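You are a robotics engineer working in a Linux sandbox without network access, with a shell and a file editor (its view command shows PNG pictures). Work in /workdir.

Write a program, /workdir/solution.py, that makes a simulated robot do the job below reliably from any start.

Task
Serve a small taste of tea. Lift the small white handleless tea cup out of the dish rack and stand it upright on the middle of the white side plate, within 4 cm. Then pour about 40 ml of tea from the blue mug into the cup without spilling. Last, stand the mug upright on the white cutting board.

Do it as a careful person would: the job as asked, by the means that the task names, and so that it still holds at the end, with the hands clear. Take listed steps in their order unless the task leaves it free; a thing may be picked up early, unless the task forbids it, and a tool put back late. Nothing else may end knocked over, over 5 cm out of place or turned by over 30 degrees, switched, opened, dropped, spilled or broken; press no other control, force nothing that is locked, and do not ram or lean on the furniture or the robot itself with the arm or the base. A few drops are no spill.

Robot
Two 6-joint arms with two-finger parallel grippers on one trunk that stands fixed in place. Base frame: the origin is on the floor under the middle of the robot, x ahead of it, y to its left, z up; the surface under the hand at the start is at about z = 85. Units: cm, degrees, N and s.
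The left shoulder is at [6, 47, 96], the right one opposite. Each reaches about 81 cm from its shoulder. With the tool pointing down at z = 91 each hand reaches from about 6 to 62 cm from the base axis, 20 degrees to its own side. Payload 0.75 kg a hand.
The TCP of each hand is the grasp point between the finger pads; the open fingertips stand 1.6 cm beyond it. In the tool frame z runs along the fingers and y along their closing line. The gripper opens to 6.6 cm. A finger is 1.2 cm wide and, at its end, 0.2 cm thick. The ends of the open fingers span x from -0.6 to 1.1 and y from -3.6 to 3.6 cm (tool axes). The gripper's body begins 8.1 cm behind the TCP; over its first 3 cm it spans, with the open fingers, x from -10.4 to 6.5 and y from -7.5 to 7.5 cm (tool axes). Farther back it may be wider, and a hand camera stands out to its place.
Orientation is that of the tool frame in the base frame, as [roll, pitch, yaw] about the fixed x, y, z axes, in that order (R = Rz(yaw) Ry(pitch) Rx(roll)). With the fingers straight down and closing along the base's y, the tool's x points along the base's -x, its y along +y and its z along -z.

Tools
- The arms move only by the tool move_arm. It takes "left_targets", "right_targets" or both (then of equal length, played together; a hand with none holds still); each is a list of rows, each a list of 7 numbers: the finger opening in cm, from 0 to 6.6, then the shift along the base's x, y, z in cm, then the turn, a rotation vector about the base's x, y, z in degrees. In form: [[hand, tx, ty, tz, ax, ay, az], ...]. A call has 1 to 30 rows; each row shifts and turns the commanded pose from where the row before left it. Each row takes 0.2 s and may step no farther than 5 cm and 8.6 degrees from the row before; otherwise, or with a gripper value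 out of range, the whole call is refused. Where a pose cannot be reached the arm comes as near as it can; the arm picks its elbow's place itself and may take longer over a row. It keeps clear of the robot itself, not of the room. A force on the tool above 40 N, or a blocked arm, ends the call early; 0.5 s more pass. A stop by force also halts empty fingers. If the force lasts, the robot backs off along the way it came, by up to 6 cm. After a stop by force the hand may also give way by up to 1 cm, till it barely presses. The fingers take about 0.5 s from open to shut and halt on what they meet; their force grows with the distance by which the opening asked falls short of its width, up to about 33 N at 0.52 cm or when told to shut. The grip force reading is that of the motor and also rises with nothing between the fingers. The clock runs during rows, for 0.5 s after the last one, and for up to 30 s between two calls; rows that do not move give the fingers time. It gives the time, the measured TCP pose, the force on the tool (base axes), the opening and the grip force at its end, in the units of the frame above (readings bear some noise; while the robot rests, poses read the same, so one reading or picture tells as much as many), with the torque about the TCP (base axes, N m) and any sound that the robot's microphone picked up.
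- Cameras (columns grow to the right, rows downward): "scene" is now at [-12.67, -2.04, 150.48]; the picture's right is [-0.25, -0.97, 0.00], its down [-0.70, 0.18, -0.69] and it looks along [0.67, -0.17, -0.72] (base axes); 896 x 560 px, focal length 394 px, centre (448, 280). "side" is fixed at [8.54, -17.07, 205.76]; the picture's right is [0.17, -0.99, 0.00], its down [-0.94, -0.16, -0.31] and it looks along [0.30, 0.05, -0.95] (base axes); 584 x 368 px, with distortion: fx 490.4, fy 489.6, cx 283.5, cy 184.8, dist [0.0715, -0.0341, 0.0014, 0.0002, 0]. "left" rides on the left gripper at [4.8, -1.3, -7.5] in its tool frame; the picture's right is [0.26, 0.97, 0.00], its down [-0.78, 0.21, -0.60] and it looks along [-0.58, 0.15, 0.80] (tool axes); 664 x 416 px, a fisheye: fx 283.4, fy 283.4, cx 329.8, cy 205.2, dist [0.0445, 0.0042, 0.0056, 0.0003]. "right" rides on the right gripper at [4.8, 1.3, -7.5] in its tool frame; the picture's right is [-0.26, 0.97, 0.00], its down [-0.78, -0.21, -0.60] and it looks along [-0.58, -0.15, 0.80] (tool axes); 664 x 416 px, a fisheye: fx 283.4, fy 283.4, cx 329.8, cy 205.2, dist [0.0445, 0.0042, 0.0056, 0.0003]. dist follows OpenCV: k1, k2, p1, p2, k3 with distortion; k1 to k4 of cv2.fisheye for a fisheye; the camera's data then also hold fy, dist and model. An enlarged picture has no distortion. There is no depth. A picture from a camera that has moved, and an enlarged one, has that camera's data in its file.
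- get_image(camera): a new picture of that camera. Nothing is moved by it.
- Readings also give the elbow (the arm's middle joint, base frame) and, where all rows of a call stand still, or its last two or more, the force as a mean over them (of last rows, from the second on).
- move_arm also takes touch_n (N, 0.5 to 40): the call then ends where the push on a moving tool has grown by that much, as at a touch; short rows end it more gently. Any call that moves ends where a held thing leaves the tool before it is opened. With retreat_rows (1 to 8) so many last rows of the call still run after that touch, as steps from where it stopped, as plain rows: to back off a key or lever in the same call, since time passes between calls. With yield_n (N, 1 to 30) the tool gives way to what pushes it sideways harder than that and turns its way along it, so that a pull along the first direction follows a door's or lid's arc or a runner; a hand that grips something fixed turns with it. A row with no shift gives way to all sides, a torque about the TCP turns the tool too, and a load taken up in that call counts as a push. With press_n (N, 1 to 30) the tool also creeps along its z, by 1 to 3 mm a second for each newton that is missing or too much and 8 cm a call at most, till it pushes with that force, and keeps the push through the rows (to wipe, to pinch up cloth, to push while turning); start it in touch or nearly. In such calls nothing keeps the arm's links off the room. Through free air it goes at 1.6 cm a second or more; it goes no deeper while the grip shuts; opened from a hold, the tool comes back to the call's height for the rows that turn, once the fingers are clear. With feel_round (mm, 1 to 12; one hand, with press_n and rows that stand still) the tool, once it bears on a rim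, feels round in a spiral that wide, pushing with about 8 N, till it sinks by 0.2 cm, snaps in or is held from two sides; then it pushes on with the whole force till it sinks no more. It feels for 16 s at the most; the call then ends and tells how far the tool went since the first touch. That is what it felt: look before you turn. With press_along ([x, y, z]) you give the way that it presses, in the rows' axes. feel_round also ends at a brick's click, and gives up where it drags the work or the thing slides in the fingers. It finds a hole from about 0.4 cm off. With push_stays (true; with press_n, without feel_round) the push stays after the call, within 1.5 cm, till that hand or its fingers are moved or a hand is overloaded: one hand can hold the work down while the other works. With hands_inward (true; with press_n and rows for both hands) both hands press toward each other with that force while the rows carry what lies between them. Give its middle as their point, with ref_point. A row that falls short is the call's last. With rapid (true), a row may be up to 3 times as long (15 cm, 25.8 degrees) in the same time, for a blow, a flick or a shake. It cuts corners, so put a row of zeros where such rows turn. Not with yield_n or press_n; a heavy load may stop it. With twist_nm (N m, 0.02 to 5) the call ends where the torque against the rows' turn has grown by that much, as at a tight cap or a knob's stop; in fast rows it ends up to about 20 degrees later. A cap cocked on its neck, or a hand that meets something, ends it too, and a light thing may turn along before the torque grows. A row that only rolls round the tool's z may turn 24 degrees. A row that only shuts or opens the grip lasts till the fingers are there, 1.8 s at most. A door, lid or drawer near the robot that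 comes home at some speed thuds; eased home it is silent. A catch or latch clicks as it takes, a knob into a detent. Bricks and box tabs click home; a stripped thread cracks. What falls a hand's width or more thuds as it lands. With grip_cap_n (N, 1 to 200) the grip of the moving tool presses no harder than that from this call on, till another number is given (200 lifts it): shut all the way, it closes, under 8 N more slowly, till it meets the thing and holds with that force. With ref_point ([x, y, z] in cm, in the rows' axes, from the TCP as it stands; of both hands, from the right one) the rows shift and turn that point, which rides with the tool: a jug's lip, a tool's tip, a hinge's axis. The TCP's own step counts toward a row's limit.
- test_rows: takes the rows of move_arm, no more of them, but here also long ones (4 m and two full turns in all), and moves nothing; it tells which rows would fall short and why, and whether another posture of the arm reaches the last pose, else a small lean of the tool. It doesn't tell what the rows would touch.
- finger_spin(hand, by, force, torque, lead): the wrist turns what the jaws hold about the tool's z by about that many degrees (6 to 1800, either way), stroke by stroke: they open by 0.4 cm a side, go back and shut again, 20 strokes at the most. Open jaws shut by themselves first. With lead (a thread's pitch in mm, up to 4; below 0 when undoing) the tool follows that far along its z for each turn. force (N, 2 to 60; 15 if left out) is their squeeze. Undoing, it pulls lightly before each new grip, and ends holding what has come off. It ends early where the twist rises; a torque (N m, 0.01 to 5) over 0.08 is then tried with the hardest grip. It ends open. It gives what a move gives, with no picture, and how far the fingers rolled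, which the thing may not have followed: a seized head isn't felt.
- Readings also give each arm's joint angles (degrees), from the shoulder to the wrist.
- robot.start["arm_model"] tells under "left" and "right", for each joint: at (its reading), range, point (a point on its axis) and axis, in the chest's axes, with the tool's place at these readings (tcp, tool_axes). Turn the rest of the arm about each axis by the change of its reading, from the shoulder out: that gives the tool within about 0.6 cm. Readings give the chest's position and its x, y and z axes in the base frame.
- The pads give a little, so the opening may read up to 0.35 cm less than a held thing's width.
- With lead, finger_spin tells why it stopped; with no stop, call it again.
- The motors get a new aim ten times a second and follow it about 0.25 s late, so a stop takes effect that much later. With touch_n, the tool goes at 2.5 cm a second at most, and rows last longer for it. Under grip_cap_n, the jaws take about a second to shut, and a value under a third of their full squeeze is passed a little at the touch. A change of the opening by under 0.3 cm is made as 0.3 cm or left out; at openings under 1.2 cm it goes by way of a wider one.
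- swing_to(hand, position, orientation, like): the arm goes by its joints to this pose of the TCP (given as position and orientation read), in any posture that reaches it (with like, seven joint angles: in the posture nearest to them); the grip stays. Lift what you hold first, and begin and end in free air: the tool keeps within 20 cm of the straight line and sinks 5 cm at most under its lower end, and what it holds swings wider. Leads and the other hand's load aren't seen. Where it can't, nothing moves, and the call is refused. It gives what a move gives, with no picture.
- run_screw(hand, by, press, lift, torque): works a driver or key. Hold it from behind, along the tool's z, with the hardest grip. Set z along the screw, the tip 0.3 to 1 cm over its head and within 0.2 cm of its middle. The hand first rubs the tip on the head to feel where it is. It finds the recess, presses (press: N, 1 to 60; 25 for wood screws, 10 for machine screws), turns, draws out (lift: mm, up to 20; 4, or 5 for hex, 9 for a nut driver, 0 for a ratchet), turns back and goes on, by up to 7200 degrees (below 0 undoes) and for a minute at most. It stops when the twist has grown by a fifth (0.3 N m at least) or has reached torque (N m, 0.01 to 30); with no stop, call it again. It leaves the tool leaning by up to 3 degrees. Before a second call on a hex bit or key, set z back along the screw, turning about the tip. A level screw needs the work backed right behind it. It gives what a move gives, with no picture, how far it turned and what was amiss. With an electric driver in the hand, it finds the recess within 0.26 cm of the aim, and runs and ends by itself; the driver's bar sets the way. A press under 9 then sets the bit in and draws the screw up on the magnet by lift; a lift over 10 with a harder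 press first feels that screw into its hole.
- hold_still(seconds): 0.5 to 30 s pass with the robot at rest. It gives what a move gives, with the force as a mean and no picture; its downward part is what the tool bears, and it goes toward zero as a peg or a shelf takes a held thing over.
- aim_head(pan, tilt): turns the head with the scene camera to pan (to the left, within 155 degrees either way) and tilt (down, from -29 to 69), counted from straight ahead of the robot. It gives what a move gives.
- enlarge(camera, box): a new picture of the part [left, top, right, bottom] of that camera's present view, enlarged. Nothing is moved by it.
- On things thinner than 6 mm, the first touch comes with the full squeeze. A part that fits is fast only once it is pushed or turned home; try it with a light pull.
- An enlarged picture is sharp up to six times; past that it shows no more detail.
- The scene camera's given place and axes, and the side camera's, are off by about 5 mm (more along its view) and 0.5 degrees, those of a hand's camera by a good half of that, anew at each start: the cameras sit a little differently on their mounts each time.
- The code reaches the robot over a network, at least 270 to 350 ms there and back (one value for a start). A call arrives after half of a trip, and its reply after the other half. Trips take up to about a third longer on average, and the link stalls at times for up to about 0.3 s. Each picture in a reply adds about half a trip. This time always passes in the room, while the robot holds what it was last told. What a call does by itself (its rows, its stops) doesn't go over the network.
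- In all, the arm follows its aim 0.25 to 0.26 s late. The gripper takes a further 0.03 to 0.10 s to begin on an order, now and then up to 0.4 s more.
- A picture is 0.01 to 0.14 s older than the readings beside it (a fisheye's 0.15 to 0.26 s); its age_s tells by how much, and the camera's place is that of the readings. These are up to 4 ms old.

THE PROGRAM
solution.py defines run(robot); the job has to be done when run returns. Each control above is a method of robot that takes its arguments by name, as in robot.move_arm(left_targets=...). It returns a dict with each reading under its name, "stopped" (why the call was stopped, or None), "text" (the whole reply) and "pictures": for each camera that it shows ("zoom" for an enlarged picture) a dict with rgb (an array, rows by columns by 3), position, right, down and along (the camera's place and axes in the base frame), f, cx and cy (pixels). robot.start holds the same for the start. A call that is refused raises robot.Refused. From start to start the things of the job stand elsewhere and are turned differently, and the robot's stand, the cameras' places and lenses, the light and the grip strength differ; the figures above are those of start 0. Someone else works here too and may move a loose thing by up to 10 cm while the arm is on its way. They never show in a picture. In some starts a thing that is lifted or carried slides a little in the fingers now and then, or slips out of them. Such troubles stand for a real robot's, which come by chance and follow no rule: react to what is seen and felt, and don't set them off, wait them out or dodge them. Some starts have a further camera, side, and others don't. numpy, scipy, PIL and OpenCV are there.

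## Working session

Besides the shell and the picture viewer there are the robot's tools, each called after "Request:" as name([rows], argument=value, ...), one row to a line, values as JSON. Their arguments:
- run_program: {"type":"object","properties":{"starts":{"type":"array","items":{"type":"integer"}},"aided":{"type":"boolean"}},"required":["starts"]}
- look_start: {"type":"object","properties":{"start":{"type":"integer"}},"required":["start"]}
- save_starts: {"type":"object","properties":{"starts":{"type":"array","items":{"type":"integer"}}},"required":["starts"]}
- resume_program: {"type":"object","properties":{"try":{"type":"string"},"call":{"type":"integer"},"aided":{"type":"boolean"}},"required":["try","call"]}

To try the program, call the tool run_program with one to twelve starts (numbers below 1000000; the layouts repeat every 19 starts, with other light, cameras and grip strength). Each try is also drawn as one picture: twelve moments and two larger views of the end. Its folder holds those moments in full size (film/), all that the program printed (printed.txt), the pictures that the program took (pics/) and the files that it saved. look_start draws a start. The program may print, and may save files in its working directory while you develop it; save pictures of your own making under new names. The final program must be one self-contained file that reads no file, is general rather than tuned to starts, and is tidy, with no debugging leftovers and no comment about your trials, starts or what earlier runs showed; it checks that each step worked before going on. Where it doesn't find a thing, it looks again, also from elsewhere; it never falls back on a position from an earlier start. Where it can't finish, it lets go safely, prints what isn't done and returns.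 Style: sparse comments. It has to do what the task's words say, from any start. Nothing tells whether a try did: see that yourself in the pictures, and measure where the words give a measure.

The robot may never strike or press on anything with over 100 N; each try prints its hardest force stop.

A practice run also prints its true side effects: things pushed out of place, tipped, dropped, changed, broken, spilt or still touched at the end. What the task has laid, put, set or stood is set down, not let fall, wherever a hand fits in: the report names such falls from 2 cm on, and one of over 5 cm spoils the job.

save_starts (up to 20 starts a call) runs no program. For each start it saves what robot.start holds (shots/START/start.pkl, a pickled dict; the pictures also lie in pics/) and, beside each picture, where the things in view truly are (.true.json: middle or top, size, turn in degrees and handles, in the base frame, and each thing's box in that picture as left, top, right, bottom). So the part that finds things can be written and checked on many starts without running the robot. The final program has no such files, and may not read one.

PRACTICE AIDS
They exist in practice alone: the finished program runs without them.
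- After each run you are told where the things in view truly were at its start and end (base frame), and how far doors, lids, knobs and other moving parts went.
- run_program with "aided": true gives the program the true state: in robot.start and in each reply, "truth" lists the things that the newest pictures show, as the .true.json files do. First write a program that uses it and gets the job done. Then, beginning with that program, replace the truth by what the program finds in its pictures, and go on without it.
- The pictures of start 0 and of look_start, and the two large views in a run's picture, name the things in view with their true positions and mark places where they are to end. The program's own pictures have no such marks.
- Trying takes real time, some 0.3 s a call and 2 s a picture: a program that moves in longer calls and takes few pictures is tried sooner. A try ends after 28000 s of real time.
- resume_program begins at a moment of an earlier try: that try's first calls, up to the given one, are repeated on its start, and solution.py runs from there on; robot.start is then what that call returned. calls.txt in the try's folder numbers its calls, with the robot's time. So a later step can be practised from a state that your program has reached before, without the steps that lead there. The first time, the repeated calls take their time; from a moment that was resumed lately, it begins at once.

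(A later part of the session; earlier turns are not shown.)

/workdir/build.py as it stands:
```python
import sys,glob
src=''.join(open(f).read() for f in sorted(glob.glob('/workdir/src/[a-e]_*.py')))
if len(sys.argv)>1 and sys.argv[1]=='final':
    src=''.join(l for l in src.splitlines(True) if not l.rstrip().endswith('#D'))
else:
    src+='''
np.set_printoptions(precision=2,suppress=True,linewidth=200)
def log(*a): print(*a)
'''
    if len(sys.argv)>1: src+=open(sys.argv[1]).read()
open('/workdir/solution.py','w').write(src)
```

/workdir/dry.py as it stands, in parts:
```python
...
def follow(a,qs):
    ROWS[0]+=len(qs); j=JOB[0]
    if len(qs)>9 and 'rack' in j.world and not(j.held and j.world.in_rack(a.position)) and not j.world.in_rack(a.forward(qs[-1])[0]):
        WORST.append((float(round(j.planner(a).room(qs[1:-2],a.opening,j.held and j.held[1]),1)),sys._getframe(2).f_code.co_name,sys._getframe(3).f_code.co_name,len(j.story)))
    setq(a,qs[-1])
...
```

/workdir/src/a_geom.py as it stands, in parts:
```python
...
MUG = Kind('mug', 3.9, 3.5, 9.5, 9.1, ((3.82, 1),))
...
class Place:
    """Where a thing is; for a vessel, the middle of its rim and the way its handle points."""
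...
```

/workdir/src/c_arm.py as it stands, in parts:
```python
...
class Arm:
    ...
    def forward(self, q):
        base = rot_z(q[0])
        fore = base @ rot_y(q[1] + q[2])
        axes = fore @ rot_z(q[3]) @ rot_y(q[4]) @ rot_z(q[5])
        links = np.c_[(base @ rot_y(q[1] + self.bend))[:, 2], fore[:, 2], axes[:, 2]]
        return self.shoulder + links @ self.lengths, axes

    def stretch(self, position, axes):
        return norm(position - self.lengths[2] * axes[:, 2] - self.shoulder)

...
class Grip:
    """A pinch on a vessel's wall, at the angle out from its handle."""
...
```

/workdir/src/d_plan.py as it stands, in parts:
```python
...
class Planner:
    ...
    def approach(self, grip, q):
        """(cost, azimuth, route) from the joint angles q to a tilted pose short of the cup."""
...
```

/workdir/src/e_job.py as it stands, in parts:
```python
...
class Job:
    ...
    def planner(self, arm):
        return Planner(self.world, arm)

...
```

Request:
run_program(starts=[0,4])

```text
start 0: the program ran to its end; ended at 140 s after 78 calls; force stops 1, the hardest at 40 N; side effects: tea mug is still touched; picture: runs/020_start0/film.png
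truly, at the start (base frame, cm): small tea cup middle [58.0, -7.8, 93.2], turned -90.0 degrees; side plate top [35.0, 9.1, 85.6], turned 176.0 degrees; mug middle [32.2, -12.5, 89.7], turned 132.0 degrees; board top [38.1, -39.7, 86.1], turned -94.0 degrees; beaded rice bowl middle [62.1, -16.3, 123.6], turned -60.0 degrees; plastic board middle [38.1, -39.7, 85.5], turned -94.0 degrees; dish rack middle [63.0, -4.3, 106.0], turned -90.0 degrees; beaded rice bowl middle [60.3, -17.8, 92.8], turned -90.0 degrees
truly, at the end (base frame, cm): small tea cup middle [34.8, 8.0, 89.1], turned -50.0 degrees; side plate top [35.0, 9.1, 85.6], turned 176.0 degrees; mug middle [36.4, -5.0, 95.5], turned 19.0 degrees; board top [38.1, -39.7, 86.1], turned -94.0 degrees; side plate middle [35.0, 9.1, 86.0], turned 176.0 degrees; cream soup bowl middle [60.2, 1.5, 97.8], turned -90.0 degrees; cream soup bowl middle [60.2, 1.4, 96.4], turned -90.0 degrees; cream soup bowl middle [60.2, 1.5, 95.1], turned -90.0 degrees; cream soup bowl middle [60.2, 1.5, 93.7], turned -90.0 degrees; beaded rice bowl middle [60.3, -17.8, 92.8], turned -90.0 degrees; cream soup bowl middle [60.2, 1.5, 92.4], turned -90.0 degrees; dish rack middle [63.0, -4.3, 106.0], turned -90.0 degrees; plastic board middle [38.1, -39.7, 85.5], turned -94.0 degrees; patterned side plate middle [69.1, -7.0, 94.6], turned -99.0 degrees; beaded rice bowl middle [62.1, -16.3, 123.6], turned -60.0 degrees
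truly, parts that move: rice cooker heat dial turns from 210 (shut) to 0 (open) degrees: 210 at the start, 210 to 210 on the way, 210 at the end
8 -28] gap 0.5 t 78.4
   held [0.29 0.17 0.05] [ -0.94   1.85 -57.26] 0.62 0.5
carry Grip(kind=Kind(name='mug', radius=3.9, inner=3.5, height=9.5, depth=9.1, edges=((3.82, 1),)), out=-148, flip=-1, lean=0.0) 24.9 Place(at=array([30.5, -7. , 94.5]), yaw=np.float64(204.4079644715208))
right at [32.15 -3.54 94.55] miss [-0.02  0.03 -0.17] corr 0 q [ 59  32  65   0  82 -88] gap 0.5 t 84.2
   plate 0.87 Place(at=array([35.25,  9.  , 87.  ]), yaw=0.0)
   board 0.74 Place(at=array([ 38.5, -39.5,  86.1]), yaw=np.float64(85.0))
   rack 0.45 Place(at=array([52., -5., 85.]), yaw=0.0)
   held [0.21 0.11 0.17] [ -1.     1.72 -57.27] 0.67 0.5
   sunk 0.39 [32.11 -3.49 94.16]
   sunk 0.53 [32.13 -3.51 93.63]
   sunk 0.4 [32.12 -3.62 93.23]
   sunk 0.37 [32.09 -3.7  92.86]
   sunk 0.28 [32.29 -3.4  92.58]
   sunk 0.01 [32.16 -3.58 92.57]
   sunk 0.11 [32.21 -3.49 92.46]
   sunk 0.07 [32.08 -3.49 92.39]
   sunk 0.08 [32.08 -3.36 92.31]
   sunk 0.01 [32.09 -3.36 92.3 ]
right at [32.29 -3.96 96.85] miss [0.08 0.26 0.9 ] corr 0 q [ 58  32  60   0  89 -87] gap 3.01 t 103.4
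right at [ 25.13 -48.89 112.04] miss [-0.13  0.38 -0.03] corr 0 q [ -6 -30 107   0 104  -6] gap 3.01 t 109.0
   plate 1.0 Place(at=array([35.25,  8.5 , 87.  ]), yaw=0.0)
   board 0.97 Place(at=array([ 38.5, -39.5,  86.1]), yaw=np.float64(85.0))
   rack 0.93 Place(at=array([51.5 , -5.25, 85.  ]), yaw=0.0)
   examine mug [30.5 -7.5 94.5] [30.92 -7.22 94.06] 0.88
   mug Place(at=array([30.59, -7.17, 94.5 ]), yaw=np.float64(-148.0)) tea 73.1 True
   examine cup [35.06  7.5  92.6 ] [35.48  7.57 92.08] 0.81
STEP the tea in the cup
pour plan 1.9 Grip(kind=Kind(name='mug', radius=3.9, inner=3.5, height=9.5, depth=9.1, edges=((3.82, 1),)), out=-105, flip=-1, lean=0.0)
left at [29.61 -3.86 98.55] miss [-0.09  0.18 -0.25] corr 0 q [-65  46  32   0  99  98] gap 6.6 t 119.0
   sight mug [-0.25  0.42  0.45] [ 1.16 -1.45 57.27] 0.84
   offset [-0.18  0.33  0.54]
left at [29.23 -3.35 97.19] miss [ 0.11 -0.    0.05] corr 2 q [-65  46  34   0  99  98] gap 3.0 t 123.5
left at [29.31 -3.44 92.76] miss [0.03 0.09 0.08] corr 0 q [-65  46  44   0  90  98] gap 3.0 t 126.1
   gap 0.47
left at [29.36 -3.36 97.24] miss [-0.02  0.01 -0.4 ] corr 0 q [-65  46  35   0  99  98] gap 0.47 t 130.2
   held [0.5  0.32 0.09] [  2.18   1.11 -57.25] 0.53 0.47
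Setback: the left arm stopped: stopped in row 8 (left hand): the force on the tool passed its limit at 40 N (the readings are from after the stop); the commanded pose is now the measured one

start 4: the program ran to its end; ended at 255 s after 144 calls; force stops 0; side effects: none; picture: runs/020_start4/film.png
truly, at the start (base frame, cm): small tea cup middle [58.0, -2.8, 93.2], turned -90.0 degrees; side plate top [35.9, 23.6, 85.6], turned 72.0 degrees; mug middle [33.6, -1.6, 89.7], turned -42.0 degrees; board top [40.5, -36.7, 86.1], turned -3.0 degrees; beaded rice bowl middle [62.1, -11.3, 123.6], turned -60.0 degrees; plastic board middle [40.5, -36.7, 85.5], turned -3.0 degrees; dish rack middle [63.0, 0.8, 106.0], turned -90.0 degrees; beaded rice bowl middle [60.3, -12.8, 92.8], turned -90.0 degrees; side plate middle [35.9, 23.6, 86.0], turned 72.0 degrees; cream soup bowl middle [60.2, 6.5, 97.8], turned -90.0 degrees; cream soup bowl middle [60.2, 6.4, 96.4], turned -90.0 degrees
truly, at the end (base frame, cm): small tea cup middle [35.8, 24.2, 89.1], turned -68.0 degrees; side plate top [35.9, 23.7, 85.6], turned 72.0 degrees; mug middle [39.8, -39.8, 90.8], turned -99.0 degrees; board top [40.5, -36.7, 86.1], turned -3.0 degrees; plastic board middle [40.5, -36.7, 85.5], turned -3.0 degrees; side plate middle [35.9, 23.7, 86.0], turned 72.0 degrees; scrubbing brush middle [63.0, -52.7, 89.2], turned -90.0 degrees
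truly, parts that move: rice cooker heat dial turns from 210 (shut) to 0 (open) degrees: 210 at the start, 210 to 210 on the way, 210 at the end; left store cupboard door turns from 0 (shut) to 108 (open) degrees: 0 at the start, 0 to 0 on the way, 0 at the end
0.5 94.5] [29.9   0.45 95.46] 0.76
   mug Place(at=array([30.64,  0.47, 94.5 ]), yaw=np.float64(-48.0)) tea 17.7 True
   examine cup [36.69 24.5  92.6 ] [36.29 24.27 93.08] 0.77
   cup holds 42.1 True
STEP the mug on the board
transfer [(np.float64(21.1), (104, 1)), (np.float64(0.9), (-126, 1))]
right at [26.19  0.3  96.98] miss [ 0.06 -0.09  0.16] corr 0 q [ 67  33  58   0  88 -29] gap 6.6 t 206.7
   sight mug [-0.77 -1.07 -0.87] [ 0.79  1.56 57.27] 0.81
   offset [-0.73 -0.98 -0.84]
right at [26.27 -0.88 95.91] miss [ 0.01 -0.01 -0.05] corr 1 q [ 66  31  65   0  85 -30] gap 3.01 t 210.2
right at [26.38 -0.78 91.44] miss [-0.1  -0.11  0.02] corr 0 q [ 66  33  70   0  77 -30] gap 3.01 t 212.7
   gap 0.43
right at [26.12 -0.89 95.51] miss [ 0.16 -0.   -0.05] corr 1 q [ 66  31  65   0  84 -30] gap 0.47 t 218.2
   held [ 0.41  0.32 -0.11] [ -2.55   0.08 -57.24] 0.54 0.47
carry Grip(kind=Kind(name='mug', radius=3.9, inner=3.5, height=9.5, depth=9.1, edges=((3.82, 1),)), out=-126, flip=1, lean=0.0) 0.9 Place(at=array([ 41. , -37. ,  95.6]), yaw=270)
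right at [ 37.31 -35.89  94.39] miss [0.01 0.05 0.17] corr 1 q [ 19  -1 114   0  67 -35] gap 0.47 t 227.3
   plate 1.0 Place(at=array([36.75, 24.  , 87.  ]), yaw=0.0)
   board 0.74 Place(at=array([ 41. , -37. ,  86.1]), yaw=np.float64(175.0))
   rack 0.97 Place(at=array([52.25,  0.25, 85.  ]), yaw=0.0)
   held [ 0.4   0.31 -0.07] [ -2.46  -0.56 -57.24] 0.54 0.47
   sunk 0.3 [ 37.34 -35.89  94.09]
   sunk 0.27 [ 37.28 -35.89  93.82]
   sunk 0.38 [ 37.31 -35.92  93.44]
   sunk 0.34 [ 37.3  -35.83  93.1 ]
   sunk 0.37 [ 37.27 -35.94  92.73]
   sunk 0.15 [ 37.3  -35.99  92.58]
   sunk -0.02 [ 37.33 -35.88  92.6 ]
   sunk 0.01 [ 37.38 -35.83  92.59]
   sunk 0.02 [ 37.38 -35.82  92.57]
   sunk 0.25 [ 37.39 -35.76  92.32]
   sunk 0.13 [ 37.41 -35.8   92.19]
right at [ 36.64 -35.89  97.  ] miss [0.48 0.11 0.55] corr 0 q [ 20  -2 110   0  75 -35] gap 2.98 t 248.4
right at [ 24.97 -48.46 111.96] miss [ 0.03 -0.04  0.03] corr 0 q [ -4 -30 107   0 104  -4] gap 2.98 t 251.6
   plate 1.0 Place(at=array([36.75, 24.  , 87.  ]), yaw=0.0)
   board 0.77 Place(at=array([ 41. , -37. ,  86.1]), yaw=np.float64(175.0))
   rack 0.96 Place(at=array([52.25,  0.  , 85.  ]), yaw=0.0)
   examine mug [ 42.5 -39.5  95.6] [ 41.82 -39.29  94.98] 0.61
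   mug Place(at=array([ 41.21, -38.86,  95.6 ]), yaw=np.float64(-100.0)) tea 125.5 False
   examine cup [36.7  24.48 92.6 ] [36.29 24.27 93.08] 0.78
   cup holds 42.1 True
Done: about 42 ml in the cup.
```

View /workdir/runs/020_start0/film.png

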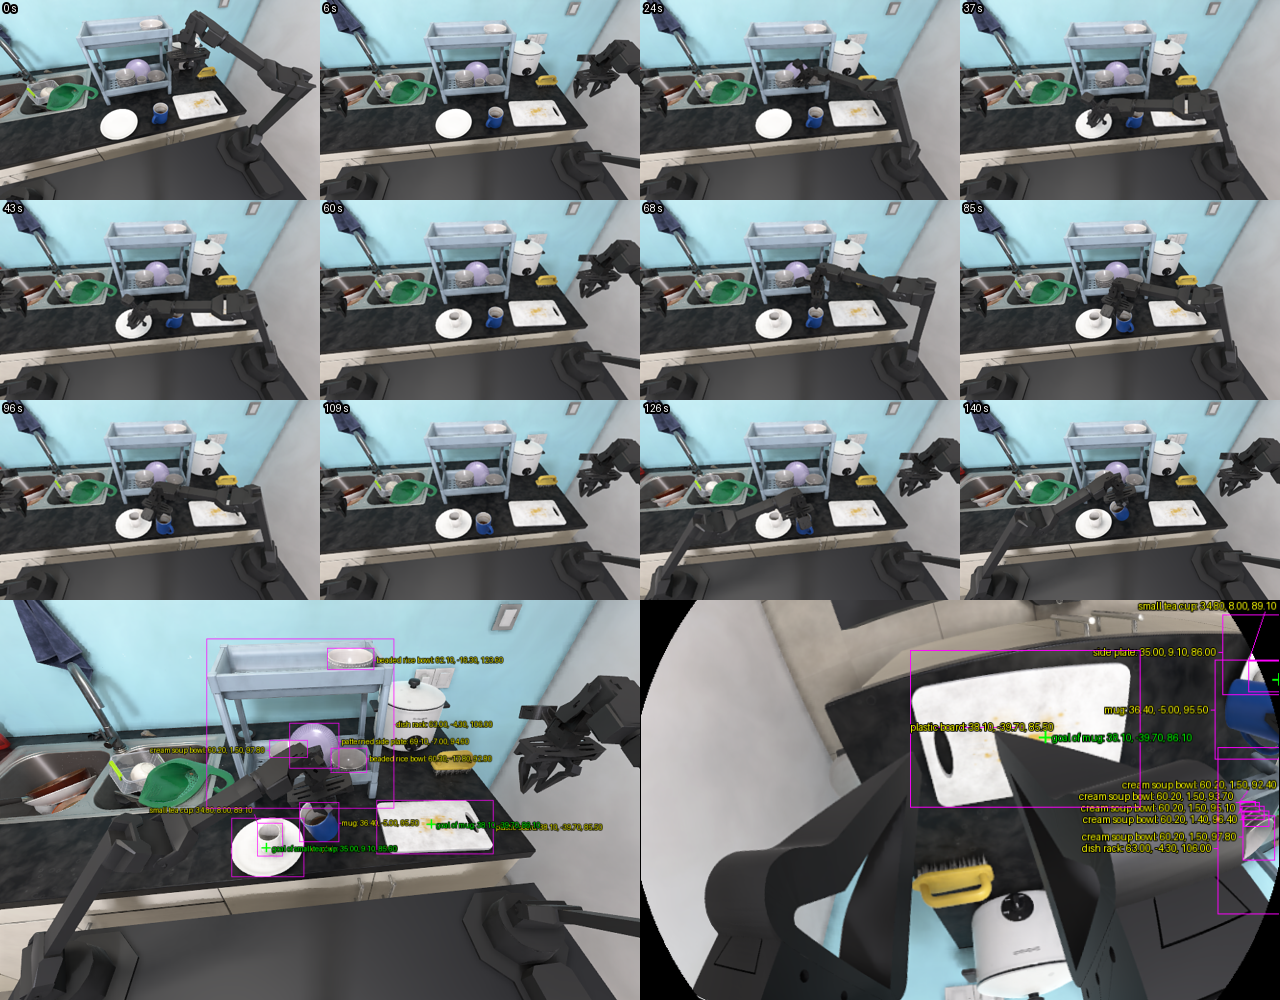

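```bash
cd /workdir; tail -3 runs/020_start0/calls.txt | cut -c1-900; grep -v "sunk\|plate \|board \|rack " runs/020_start4/printed.txt | cut -c1-150 | head -90
```

```text
76 130.6 s get_image
77 137.7 s move_arm
78 140.2 s move_arm
left at [ 25.07  48.5  111.8 ] miss [-0.07 -0.    0.19] corr 0 q [  5 -30 107   0 104   5] gap 6.6 t 1.7
right at [ 24.95 -48.59 111.91] miss [0.05 0.09 0.08] corr 0 q [ -5 -31 107   0 104  -5] gap 6.6 t 4.6
   examine mug [33.  -0.5 94.5] [32.83 -0.39 95.06] 0.63
   mug Place(at=array([33.29, -0.39, 94.5 ]), yaw=np.float64(-44.0)) tea 60.4 True
   cup search 0.77 [59.15 -2.9  96.7 ]
   examine cup [59.15 -2.9  96.7 ] [58.65 -2.91 97.1 ] 0.94
STEP the cup on the middle of the plate
right at [ 56.42  -5.44 100.93] miss [-0.21 -0.16  0.27] corr 0 q [39 35 57  2 46 -4] gap 6.6 t 14.0
   sight cup [-0.95 -0.02 -1.29] [ 1.95  1.43 57.25] 0.88
   offset [-0.76  0.12 -1.16]
right at [56.16 -1.45 97.93] miss [-0.   -0.03 -0.09] corr 0 q [42 42 52  0 45  0] gap 2.23 t 16.8
right at [57.12 -0.75 95.32] miss [-0.07  0.07 -0.98] corr 2 q [42 48 43  0 49  0] gap 2.2 t 24.4
   gap 0.96
right at [ 57.    -0.69 101.78] miss [ 0.05  0.01 -0.24] corr 1 q [42 46 35  0 56  1] gap 0.78 t 34.7
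right at [ 45.08  -0.57 101.81] miss [-0.07 -0.11  0.03] corr 0 q [ 52  24  74 -10  41  15] gap 0.37 t 38.4
carry Grip(kind=Kind(name='cup', radius=3.1, inner=2.8, height=7.0, depth=6.6, edges=((3.1, 1), (2.8, -1))), out=132, flip=1, lean=42) 25.9 Place(at=a
right at [28.69 12.09 91.71] miss [ 0.27 -0.06 -0.07] corr 0 q [ 79  44  60 -40  54  70] gap 0.37 t 45.0
right at [27.12 11.03 96.65] miss [ 0.11  0.12 -0.02] corr 1 q [ 80  39  59 -37  61  66] gap 2.17 t 60.2
right at [ 25.12 -48.55 112.45] miss [-0.12  0.05 -0.46] corr 0 q [ -5 -30 106   0 104  -5] gap 2.17 t 65.3
   examine mug [33.  -0.5 94.5] [32.57 -0.45 95.39] 0.76
   mug Place(at=array([33.3 , -0.44, 94.5 ]), yaw=np.float64(-40.0)) tea 61.6 True
   examine cup [30.5  9.5 92. ] [31.54 11.34 92.78] 0.88
STEP the cup on the middle of the plate
transfer [(np.float64(0.9), (0, 1)), (inf, None)]
left at [35.06 11.21 95.9 ] miss [-0.03  0.29 -0.1 ] corr 0 q [-51  22  80   0  78  39] gap 6.6 t 74.6
   sight cup [-1.05 -0.48 -0.25] [-2.75 -0.01 57.23] 0.76
   offset [-1.25 -0.48 -0.06]
left at [33.77 11.07 93.97] miss [ 0.01 -0.04  0.17] corr 0 q [-52  21  84   0  75  38] gap 2.6 t 76.9
left at [33.72 11.07 89.89] miss [ 0.06 -0.04 -0.15] corr 0 q [-52  24  88   0  68  38] gap 2.6 t 79.1
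   gap 0.43
left at [33.82 10.97 93.87] miss [-0.04  0.06 -0.13] corr 1 q [-52  22  83   0  76  38] gap 0.43 t 84.7
   held [ 0.34 -0.05  0.13] [ -0.64  -0.08 -57.3 ] 0.57 0.43
carry Grip(kind=Kind(name='cup', radius=3.1, inner=2.8, height=7.0, depth=6.6, edges=((3.1, 1), (2.8, -1))), out=0, flip=1, lean=0.0) 0.9 Place(at=arr
left at [38.55 24.74 92.46] miss [-0.07 -0.22 -0.12] corr 0 q [-34  11 102   0  67  35] gap 0.43 t 88.7
   held [ 0.4  -0.09  0.3 ] [  0.65   2.68 -57.23] 0.39 0.43
left at [37.9  25.15 94.69] miss [ 0.35 -0.25  1.02] corr 0 q [-34  10  98   0  74  35] gap 2.64 t 108.2
left at [ 24.78  48.46 112.14] miss [ 0.22  0.04 -0.15] corr 0 q [  4 -31 107   0 104   5] gap 2.64 t 112.0
   examine mug [33.  -0.5 94.5] [32.63 -0.43 95.3 ] 0.68
   mug Place(at=array([33.29, -0.42, 94.5 ]), yaw=np.float64(-44.0)) tea 60.4 True
   examine cup [37.  24.  92.6] [36.29 24.26 93.09] 0.78
STEP the tea in the cup
pour plan 1.1 Grip(kind=Kind(name='mug', radius=3.9, inner=3.5, height=9.5, depth=9.1, edges=((3.82, 1),)), out=-120, flip=-1, lean=0.0)
left at [28.59 -2.   98.45] miss [-0.06  0.1  -0.21] corr 0 q [-65  40  43   0  96   9] gap 6.6 t 120.8
   sight mug [-1.23 -1.05  0.  ] [ 2.63 -0.72 57.23] 0.6
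   offset [-1.05 -1.1   0.16]
left at [28.76 -2.5  96.8 ] miss [-0.04 -0.03  0.06] corr 0 q [-65  42  43   0  94   8] gap 3.01 t 122.9
left at [28.67 -2.45 92.27] miss [ 0.05 -0.08  0.19] corr 0 q [-65  42  51   0  87   9] gap 3.01 t 125.4
   gap 0.5
left at [28.81 -2.43 96.32] miss [-0.09 -0.1   0.14] corr 1 q [-65  42  44   0  94   9] gap 0.47 t 130.9
   held [ 0.28 -0.11  0.28] [  0.77   2.62 -57.24] 0.57 0.47
left at [ 38.16  15.62 103.24] miss [0.04 0.01 0.03] corr 1 q [-37  -8 119 -44  25 -36] gap 0.47 t 141.0
   examine cup [36.7  24.47 92.6 ] [36.54 24.43 92.76] 0.72
left at [ 38.58  18.63 102.13] miss [ 0.01 -0.01 -0.03] corr 0 q [-30 -10 129 -81  24   5] gap 0.47 t 144.4
   examine cup [36.68 24.5  92.6 ] [36.71 24.53 92.55] 0.65
   held [ 0.4  -0.19  0.35] [  0.11   2.25 -57.26] 0.56 0.47 tilt read 60.2 hand 62.4
   by arm [ 0.85 -2.18  7.29] by hand cam [ 0.77 -3.48  6.96] 0.42
   by head [ 1.07 -3.16  7.72] tilt 62.4 az 120.3 0.67
   by head [ 1.06 -3.16  7.72] tilt 62.4 az 120.3 0.67
   by head [ 1.12 -3.14  7.66] tilt 62.3 az 120.3 0.66
lip miss [-0.18  1.63 -1.43] tilt 62.4
left at [ 38.35  20.29 100.83] miss [ 0.05 -0.04 -0.16] corr 0 q [-28 -10 132 -85  26  11] gap 0.47 t 148.1
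   examine cup [36.67 24.51 92.6 ] [36.57 24.45 92.73] 0.51
   held [ 0.43 -0.25  0.31] [  0.39   1.94 -57.27] 0.57 0.47 tilt read 59.9 hand 61.8
   by arm [ 0.59 -0.51  6.07] by hand cam [ 0.64 -2.01  6.53] 0.35
   by head [ 0.83 -1.55  6.57] tilt 62.3 az 120.3 0.62
   by head [ 0.82 -1.55  6.57] tilt 62.3 az 120.2 0.62
   by head [ 0.82 -1.55  6.57] tilt 62.3 az 120.3 0.62
lip miss [ 0.08  0.05 -0.35] tilt 62.3
   examine cup [36.68 24.5  92.6 ] [36.56 24.44 92.75] 0.48
   cup holds 39.9 True
DOSE tea 60.4 wanted 31.2 peak 81.8 tilt 62.3 poured 39.9 total 39.9 lag -2.0
left at [ 40.97   8.66 100.1 ] miss [-0.31  0.23 -0.59] corr 0 q [-46  17  81  -5  59 -76] gap 0.43 t 162.2
carry Grip(kind=Kind(name='mug', radius=3.9, inner=3.5, height=9.5, depth=9.1, edges=((3.82, 1),)), out=-120, flip=-1, lean=0.0) 21.8 Place(at=array([
left at [25.8  -1.37 94.34] miss [ 0.09 -0.03  0.12] corr 0 q [-68  36  58   0  86  10] gap 0.43 t 169.5
   held [ 0.29 -0.11  0.36] [ -0.48   2.49 -57.24] 0.53 0.43
left at [25.61 -1.14 96.35] miss [ 0.14 -0.25  1.15] corr 0 q [-68  37  53  -1  93   9] gap 3.04 t 190.4
left at [ 24.87  48.82 111.94] miss [ 0.13 -0.32  0.05] corr 0 q [  6 -30 107   0 104   6] gap 3.04 t 195.0
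   examine mug [30.5  0.5 94.5] [29.9   0.45 95.46] 0.76
   mug Place(at=array([30.64,  0.47, 94.5 ]), yaw=np.float64(-48.0)) tea 17.7 True
   examine cup [36.69 24.5  92.6 ] [36.29 24.27 93.08] 0.77
   cup holds 42.1 True
STEP the mug on the board
transfer [(np.float64(21.1), (104, 1)), (np.float64(0.9), (-126, 1))]
right at [26.19  0.3  96.98] miss [ 0.06 -0.09  0.16] corr 0 q [ 67  33  58   0  88 -29] gap 6.6 t 206.7
   sight mug [-0.77 -1.07 -0.87] [ 0.79  1.56 57.27] 0.81
   offset [-0.73 -0.98 -0.84]
right at [26.27 -0.88 95.91] miss [ 0.01 -0.01 -0.05] corr 1 q [ 66  31  65   0  85 -30] gap 3.01 t 210.2
right at [26.38 -0.78 91.44] miss [-0.1  -0.11  0.02] corr 0 q [ 66  33  70   0  77 -30] gap 3.01 t 212.7
   gap 0.43
right at [26.12 -0.89 95.51] miss [ 0.16 -0.   -0.05] corr 1 q [ 66  31  65   0  84 -30] gap 0.47 t 218.2
```

```bash
cd /workdir; cat > x1.py <<'E'

def run(robot):
    job=Job(robot); a=job.left; a.opening=0; a.offset=np.array([-.18,.33,.54]); a.leaning[:]=0
    job.world.update(plate=Place(np.array([35.25,8.5,87])),board=Place(np.array([38.5,-39.5,86.1]),85),rack=Place(np.array([51.5,-5.25,85])),mug=Place(np.array([30.59,-7.17,94.5]),-148),cup=Place(np.array([35.06,7.5,92.6])),eye=Place(np.array([-12.5,0,150.5])))
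    g=Grip(MUG,-105,-1)
    c,az,qs=job.planner(a).approach(g,a.joints)
    for k,q in enumerate(qs):
        if k%2==0 and k>24: print(k,q.round(1),round(a.stretch(*a.forward(q)),1))
    for k in range(0,len(qs),3):
        a.follow(qs[k:k+3]); print(k+3,a.joints,a.reading['left_wrist_force'],round(a.stretch(a.position,a.axes),1))
E
python3 build.py x1.py
```

```text
(no output)
```

Request:
resume_program(try="020_start0", call=75)

```text
start 0: the program crashed; ended at 152 s after 13 calls; force stops 1, the hardest at 40 N; side effects: tea mug is still touched; picture: runs/021_start0/film.png
truly, at the start (base frame, cm): small tea cup middle [58.0, -7.8, 93.2], turned -90.0 degrees; side plate top [35.0, 9.1, 85.6], turned 176.0 degrees; mug middle [32.2, -12.5, 89.7], turned 132.0 degrees; board top [38.1, -39.7, 86.1], turned -94.0 degrees; beaded rice bowl middle [62.1, -16.3, 123.6], turned -60.0 degrees; plastic board middle [38.1, -39.7, 85.5], turned -94.0 degrees; dish rack middle [63.0, -4.3, 106.0], turned -90.0 degrees; beaded rice bowl middle [60.3, -17.8, 92.8], turned -90.0 degrees
truly, at the end (base frame, cm): small tea cup middle [34.8, 8.0, 89.1], turned -50.0 degrees; side plate top [35.0, 9.1, 85.6], turned 176.0 degrees; mug middle [36.0, -5.1, 95.3], turned 19.0 degrees; board top [38.1, -39.7, 86.1], turned -94.0 degrees; side plate middle [35.0, 9.1, 86.0], turned 176.0 degrees; cream soup bowl middle [60.2, 1.5, 97.8], turned -90.0 degrees; cream soup bowl middle [60.2, 1.4, 96.4], turned -90.0 degrees; cream soup bowl middle [60.2, 1.5, 95.1], turned -90.0 degrees; cream soup bowl middle [60.2, 1.5, 93.7], turned -90.0 degrees; beaded rice bowl middle [60.3, -17.8, 92.8], turned -90.0 degrees; cream soup bowl middle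 [60.2, 1.5, 92.4], turned -90.0 degrees; dish rack middle [63.0, -4.3, 106.0], turned -90.0 degrees; plastic board middle [38.1, -39.7, 85.5], turned -94.0 degrees; patterned side plate middle [69.1, -7.0, 94.6], turned -99.0 degrees; beaded rice bowl middle [62.1, -16.3, 123.6], turned -60.0 degrees
truly, parts that move: rice cooker heat dial turns from 210 (shut) to 0 (open) degrees: 210 at the start, 210 to 210 on the way, 210 at the end
26 [-64.9  44.4  36.9  -2.4  83.9 -21.8] 59.1
28 [-64.3  44.9  35.7  -2.8  83.6 -30. ] 59.2
30 [-63.7  45.3  34.7  -3.3  83.2 -38.3] 59.3
32 [-62.9  45.4  34.2  -3.8  82.6 -46.4] 59.4
34 [-62.1  45.3  34.2  -4.3  81.7 -54.4] 59.4
36 [-61.2  44.9  34.8  -4.9  80.5 -62.4] 59.3
38 [-60.3  44.3  36.   -5.6  79.  -70.2] 59.2
40 [-58.9  36.3  50.5  -7.9  68.1 -72. ] 57.1
42 [-56.9  25.9  68.9 -13.3  52.6 -66.3] 53.1
44 [-54.6  18.   82.8 -22.6  40.  -56.8] 49.1
46 [-52.   11.6  94.3 -38.8  30.3 -40.2] 45.3
3 [-65.4  45.1  39.5  -0.4  94.9  84. ] [4.7, -9.4, -7.6] 58.8
6 [-66.   41.6  43.3  -0.6  91.2  70.6] [15.5, -34.3, 3.2] 58.2
9 [-66.3  41.2  44.   -0.6  89.9  57. ] [9.7, -20.2, -2.5] 58.1
12 [-66.6  40.8  44.6  -0.6  87.5  42.9] [8.5, -19.7, -2.4] 58.0
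15 [-66.8  40.6  44.6  -0.7  85.8  29.8] [-0.8, 5.7, -2.7] 58.0
18 [-66.5  41.4  43.1  -1.2  84.8  16.3] [-2.4, 3.4, -1.2] 58.2
21 [-66.   42.4  41.   -1.7  85.2   3.9] [-12.5, 27.7, -10.4] 58.5
24 [-65.6  43.4  39.2  -1.9  84.4  -9.3] [-11.8, 26.5, -9.3] 58.8
27 [-65.2  44.8  36.   -2.1  84.2 -21.8] [-14.2, 31.1, -13.1] 59.1
30 [-64.   45.2  35.1  -3.   83.4 -34.4] [-14.5, 29.3, -11.2] 59.2
33 [-62.9  45.5  34.   -3.7  82.8 -46.5] [-16.0, 29.8, -13.8] 59.4
36 [-61.8  45.5  34.2  -4.2  81.5 -58.5] [18.4, -32.6, 4.0] 59.4
Traceback (most recent call last):
  File "solution.py", line 1163, in run
    a.follow(qs[k:k+3]); print(k+3,a.joints,a.reading['left_wrist_force'],round(a.stretch(a.position,a.axes),1))
    ~~~~~~~~^^^^^^^^^^^
  File "solution.py", line 499, in follow
    self.trace(poses)
    ~~~~~~~~~~^^^^^^^
  File "solution.py", line 484, in trace
    self.send(rows + [np.zeros(6)])
    ~~~~~~~~~^^^^^^^^^^^^^^^^^^^^^^
  File "solution.py", line 475, in send
    raise Setback(f"the {self.side} arm stopped: {self.reading['stopped']}")
<run_path>.Setback: the left arm stopped: stopped in row 3 (left hand): the force on the tool passed its limit at 40 N (the readings are from after the stop); the commanded pose is now the measured one
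```

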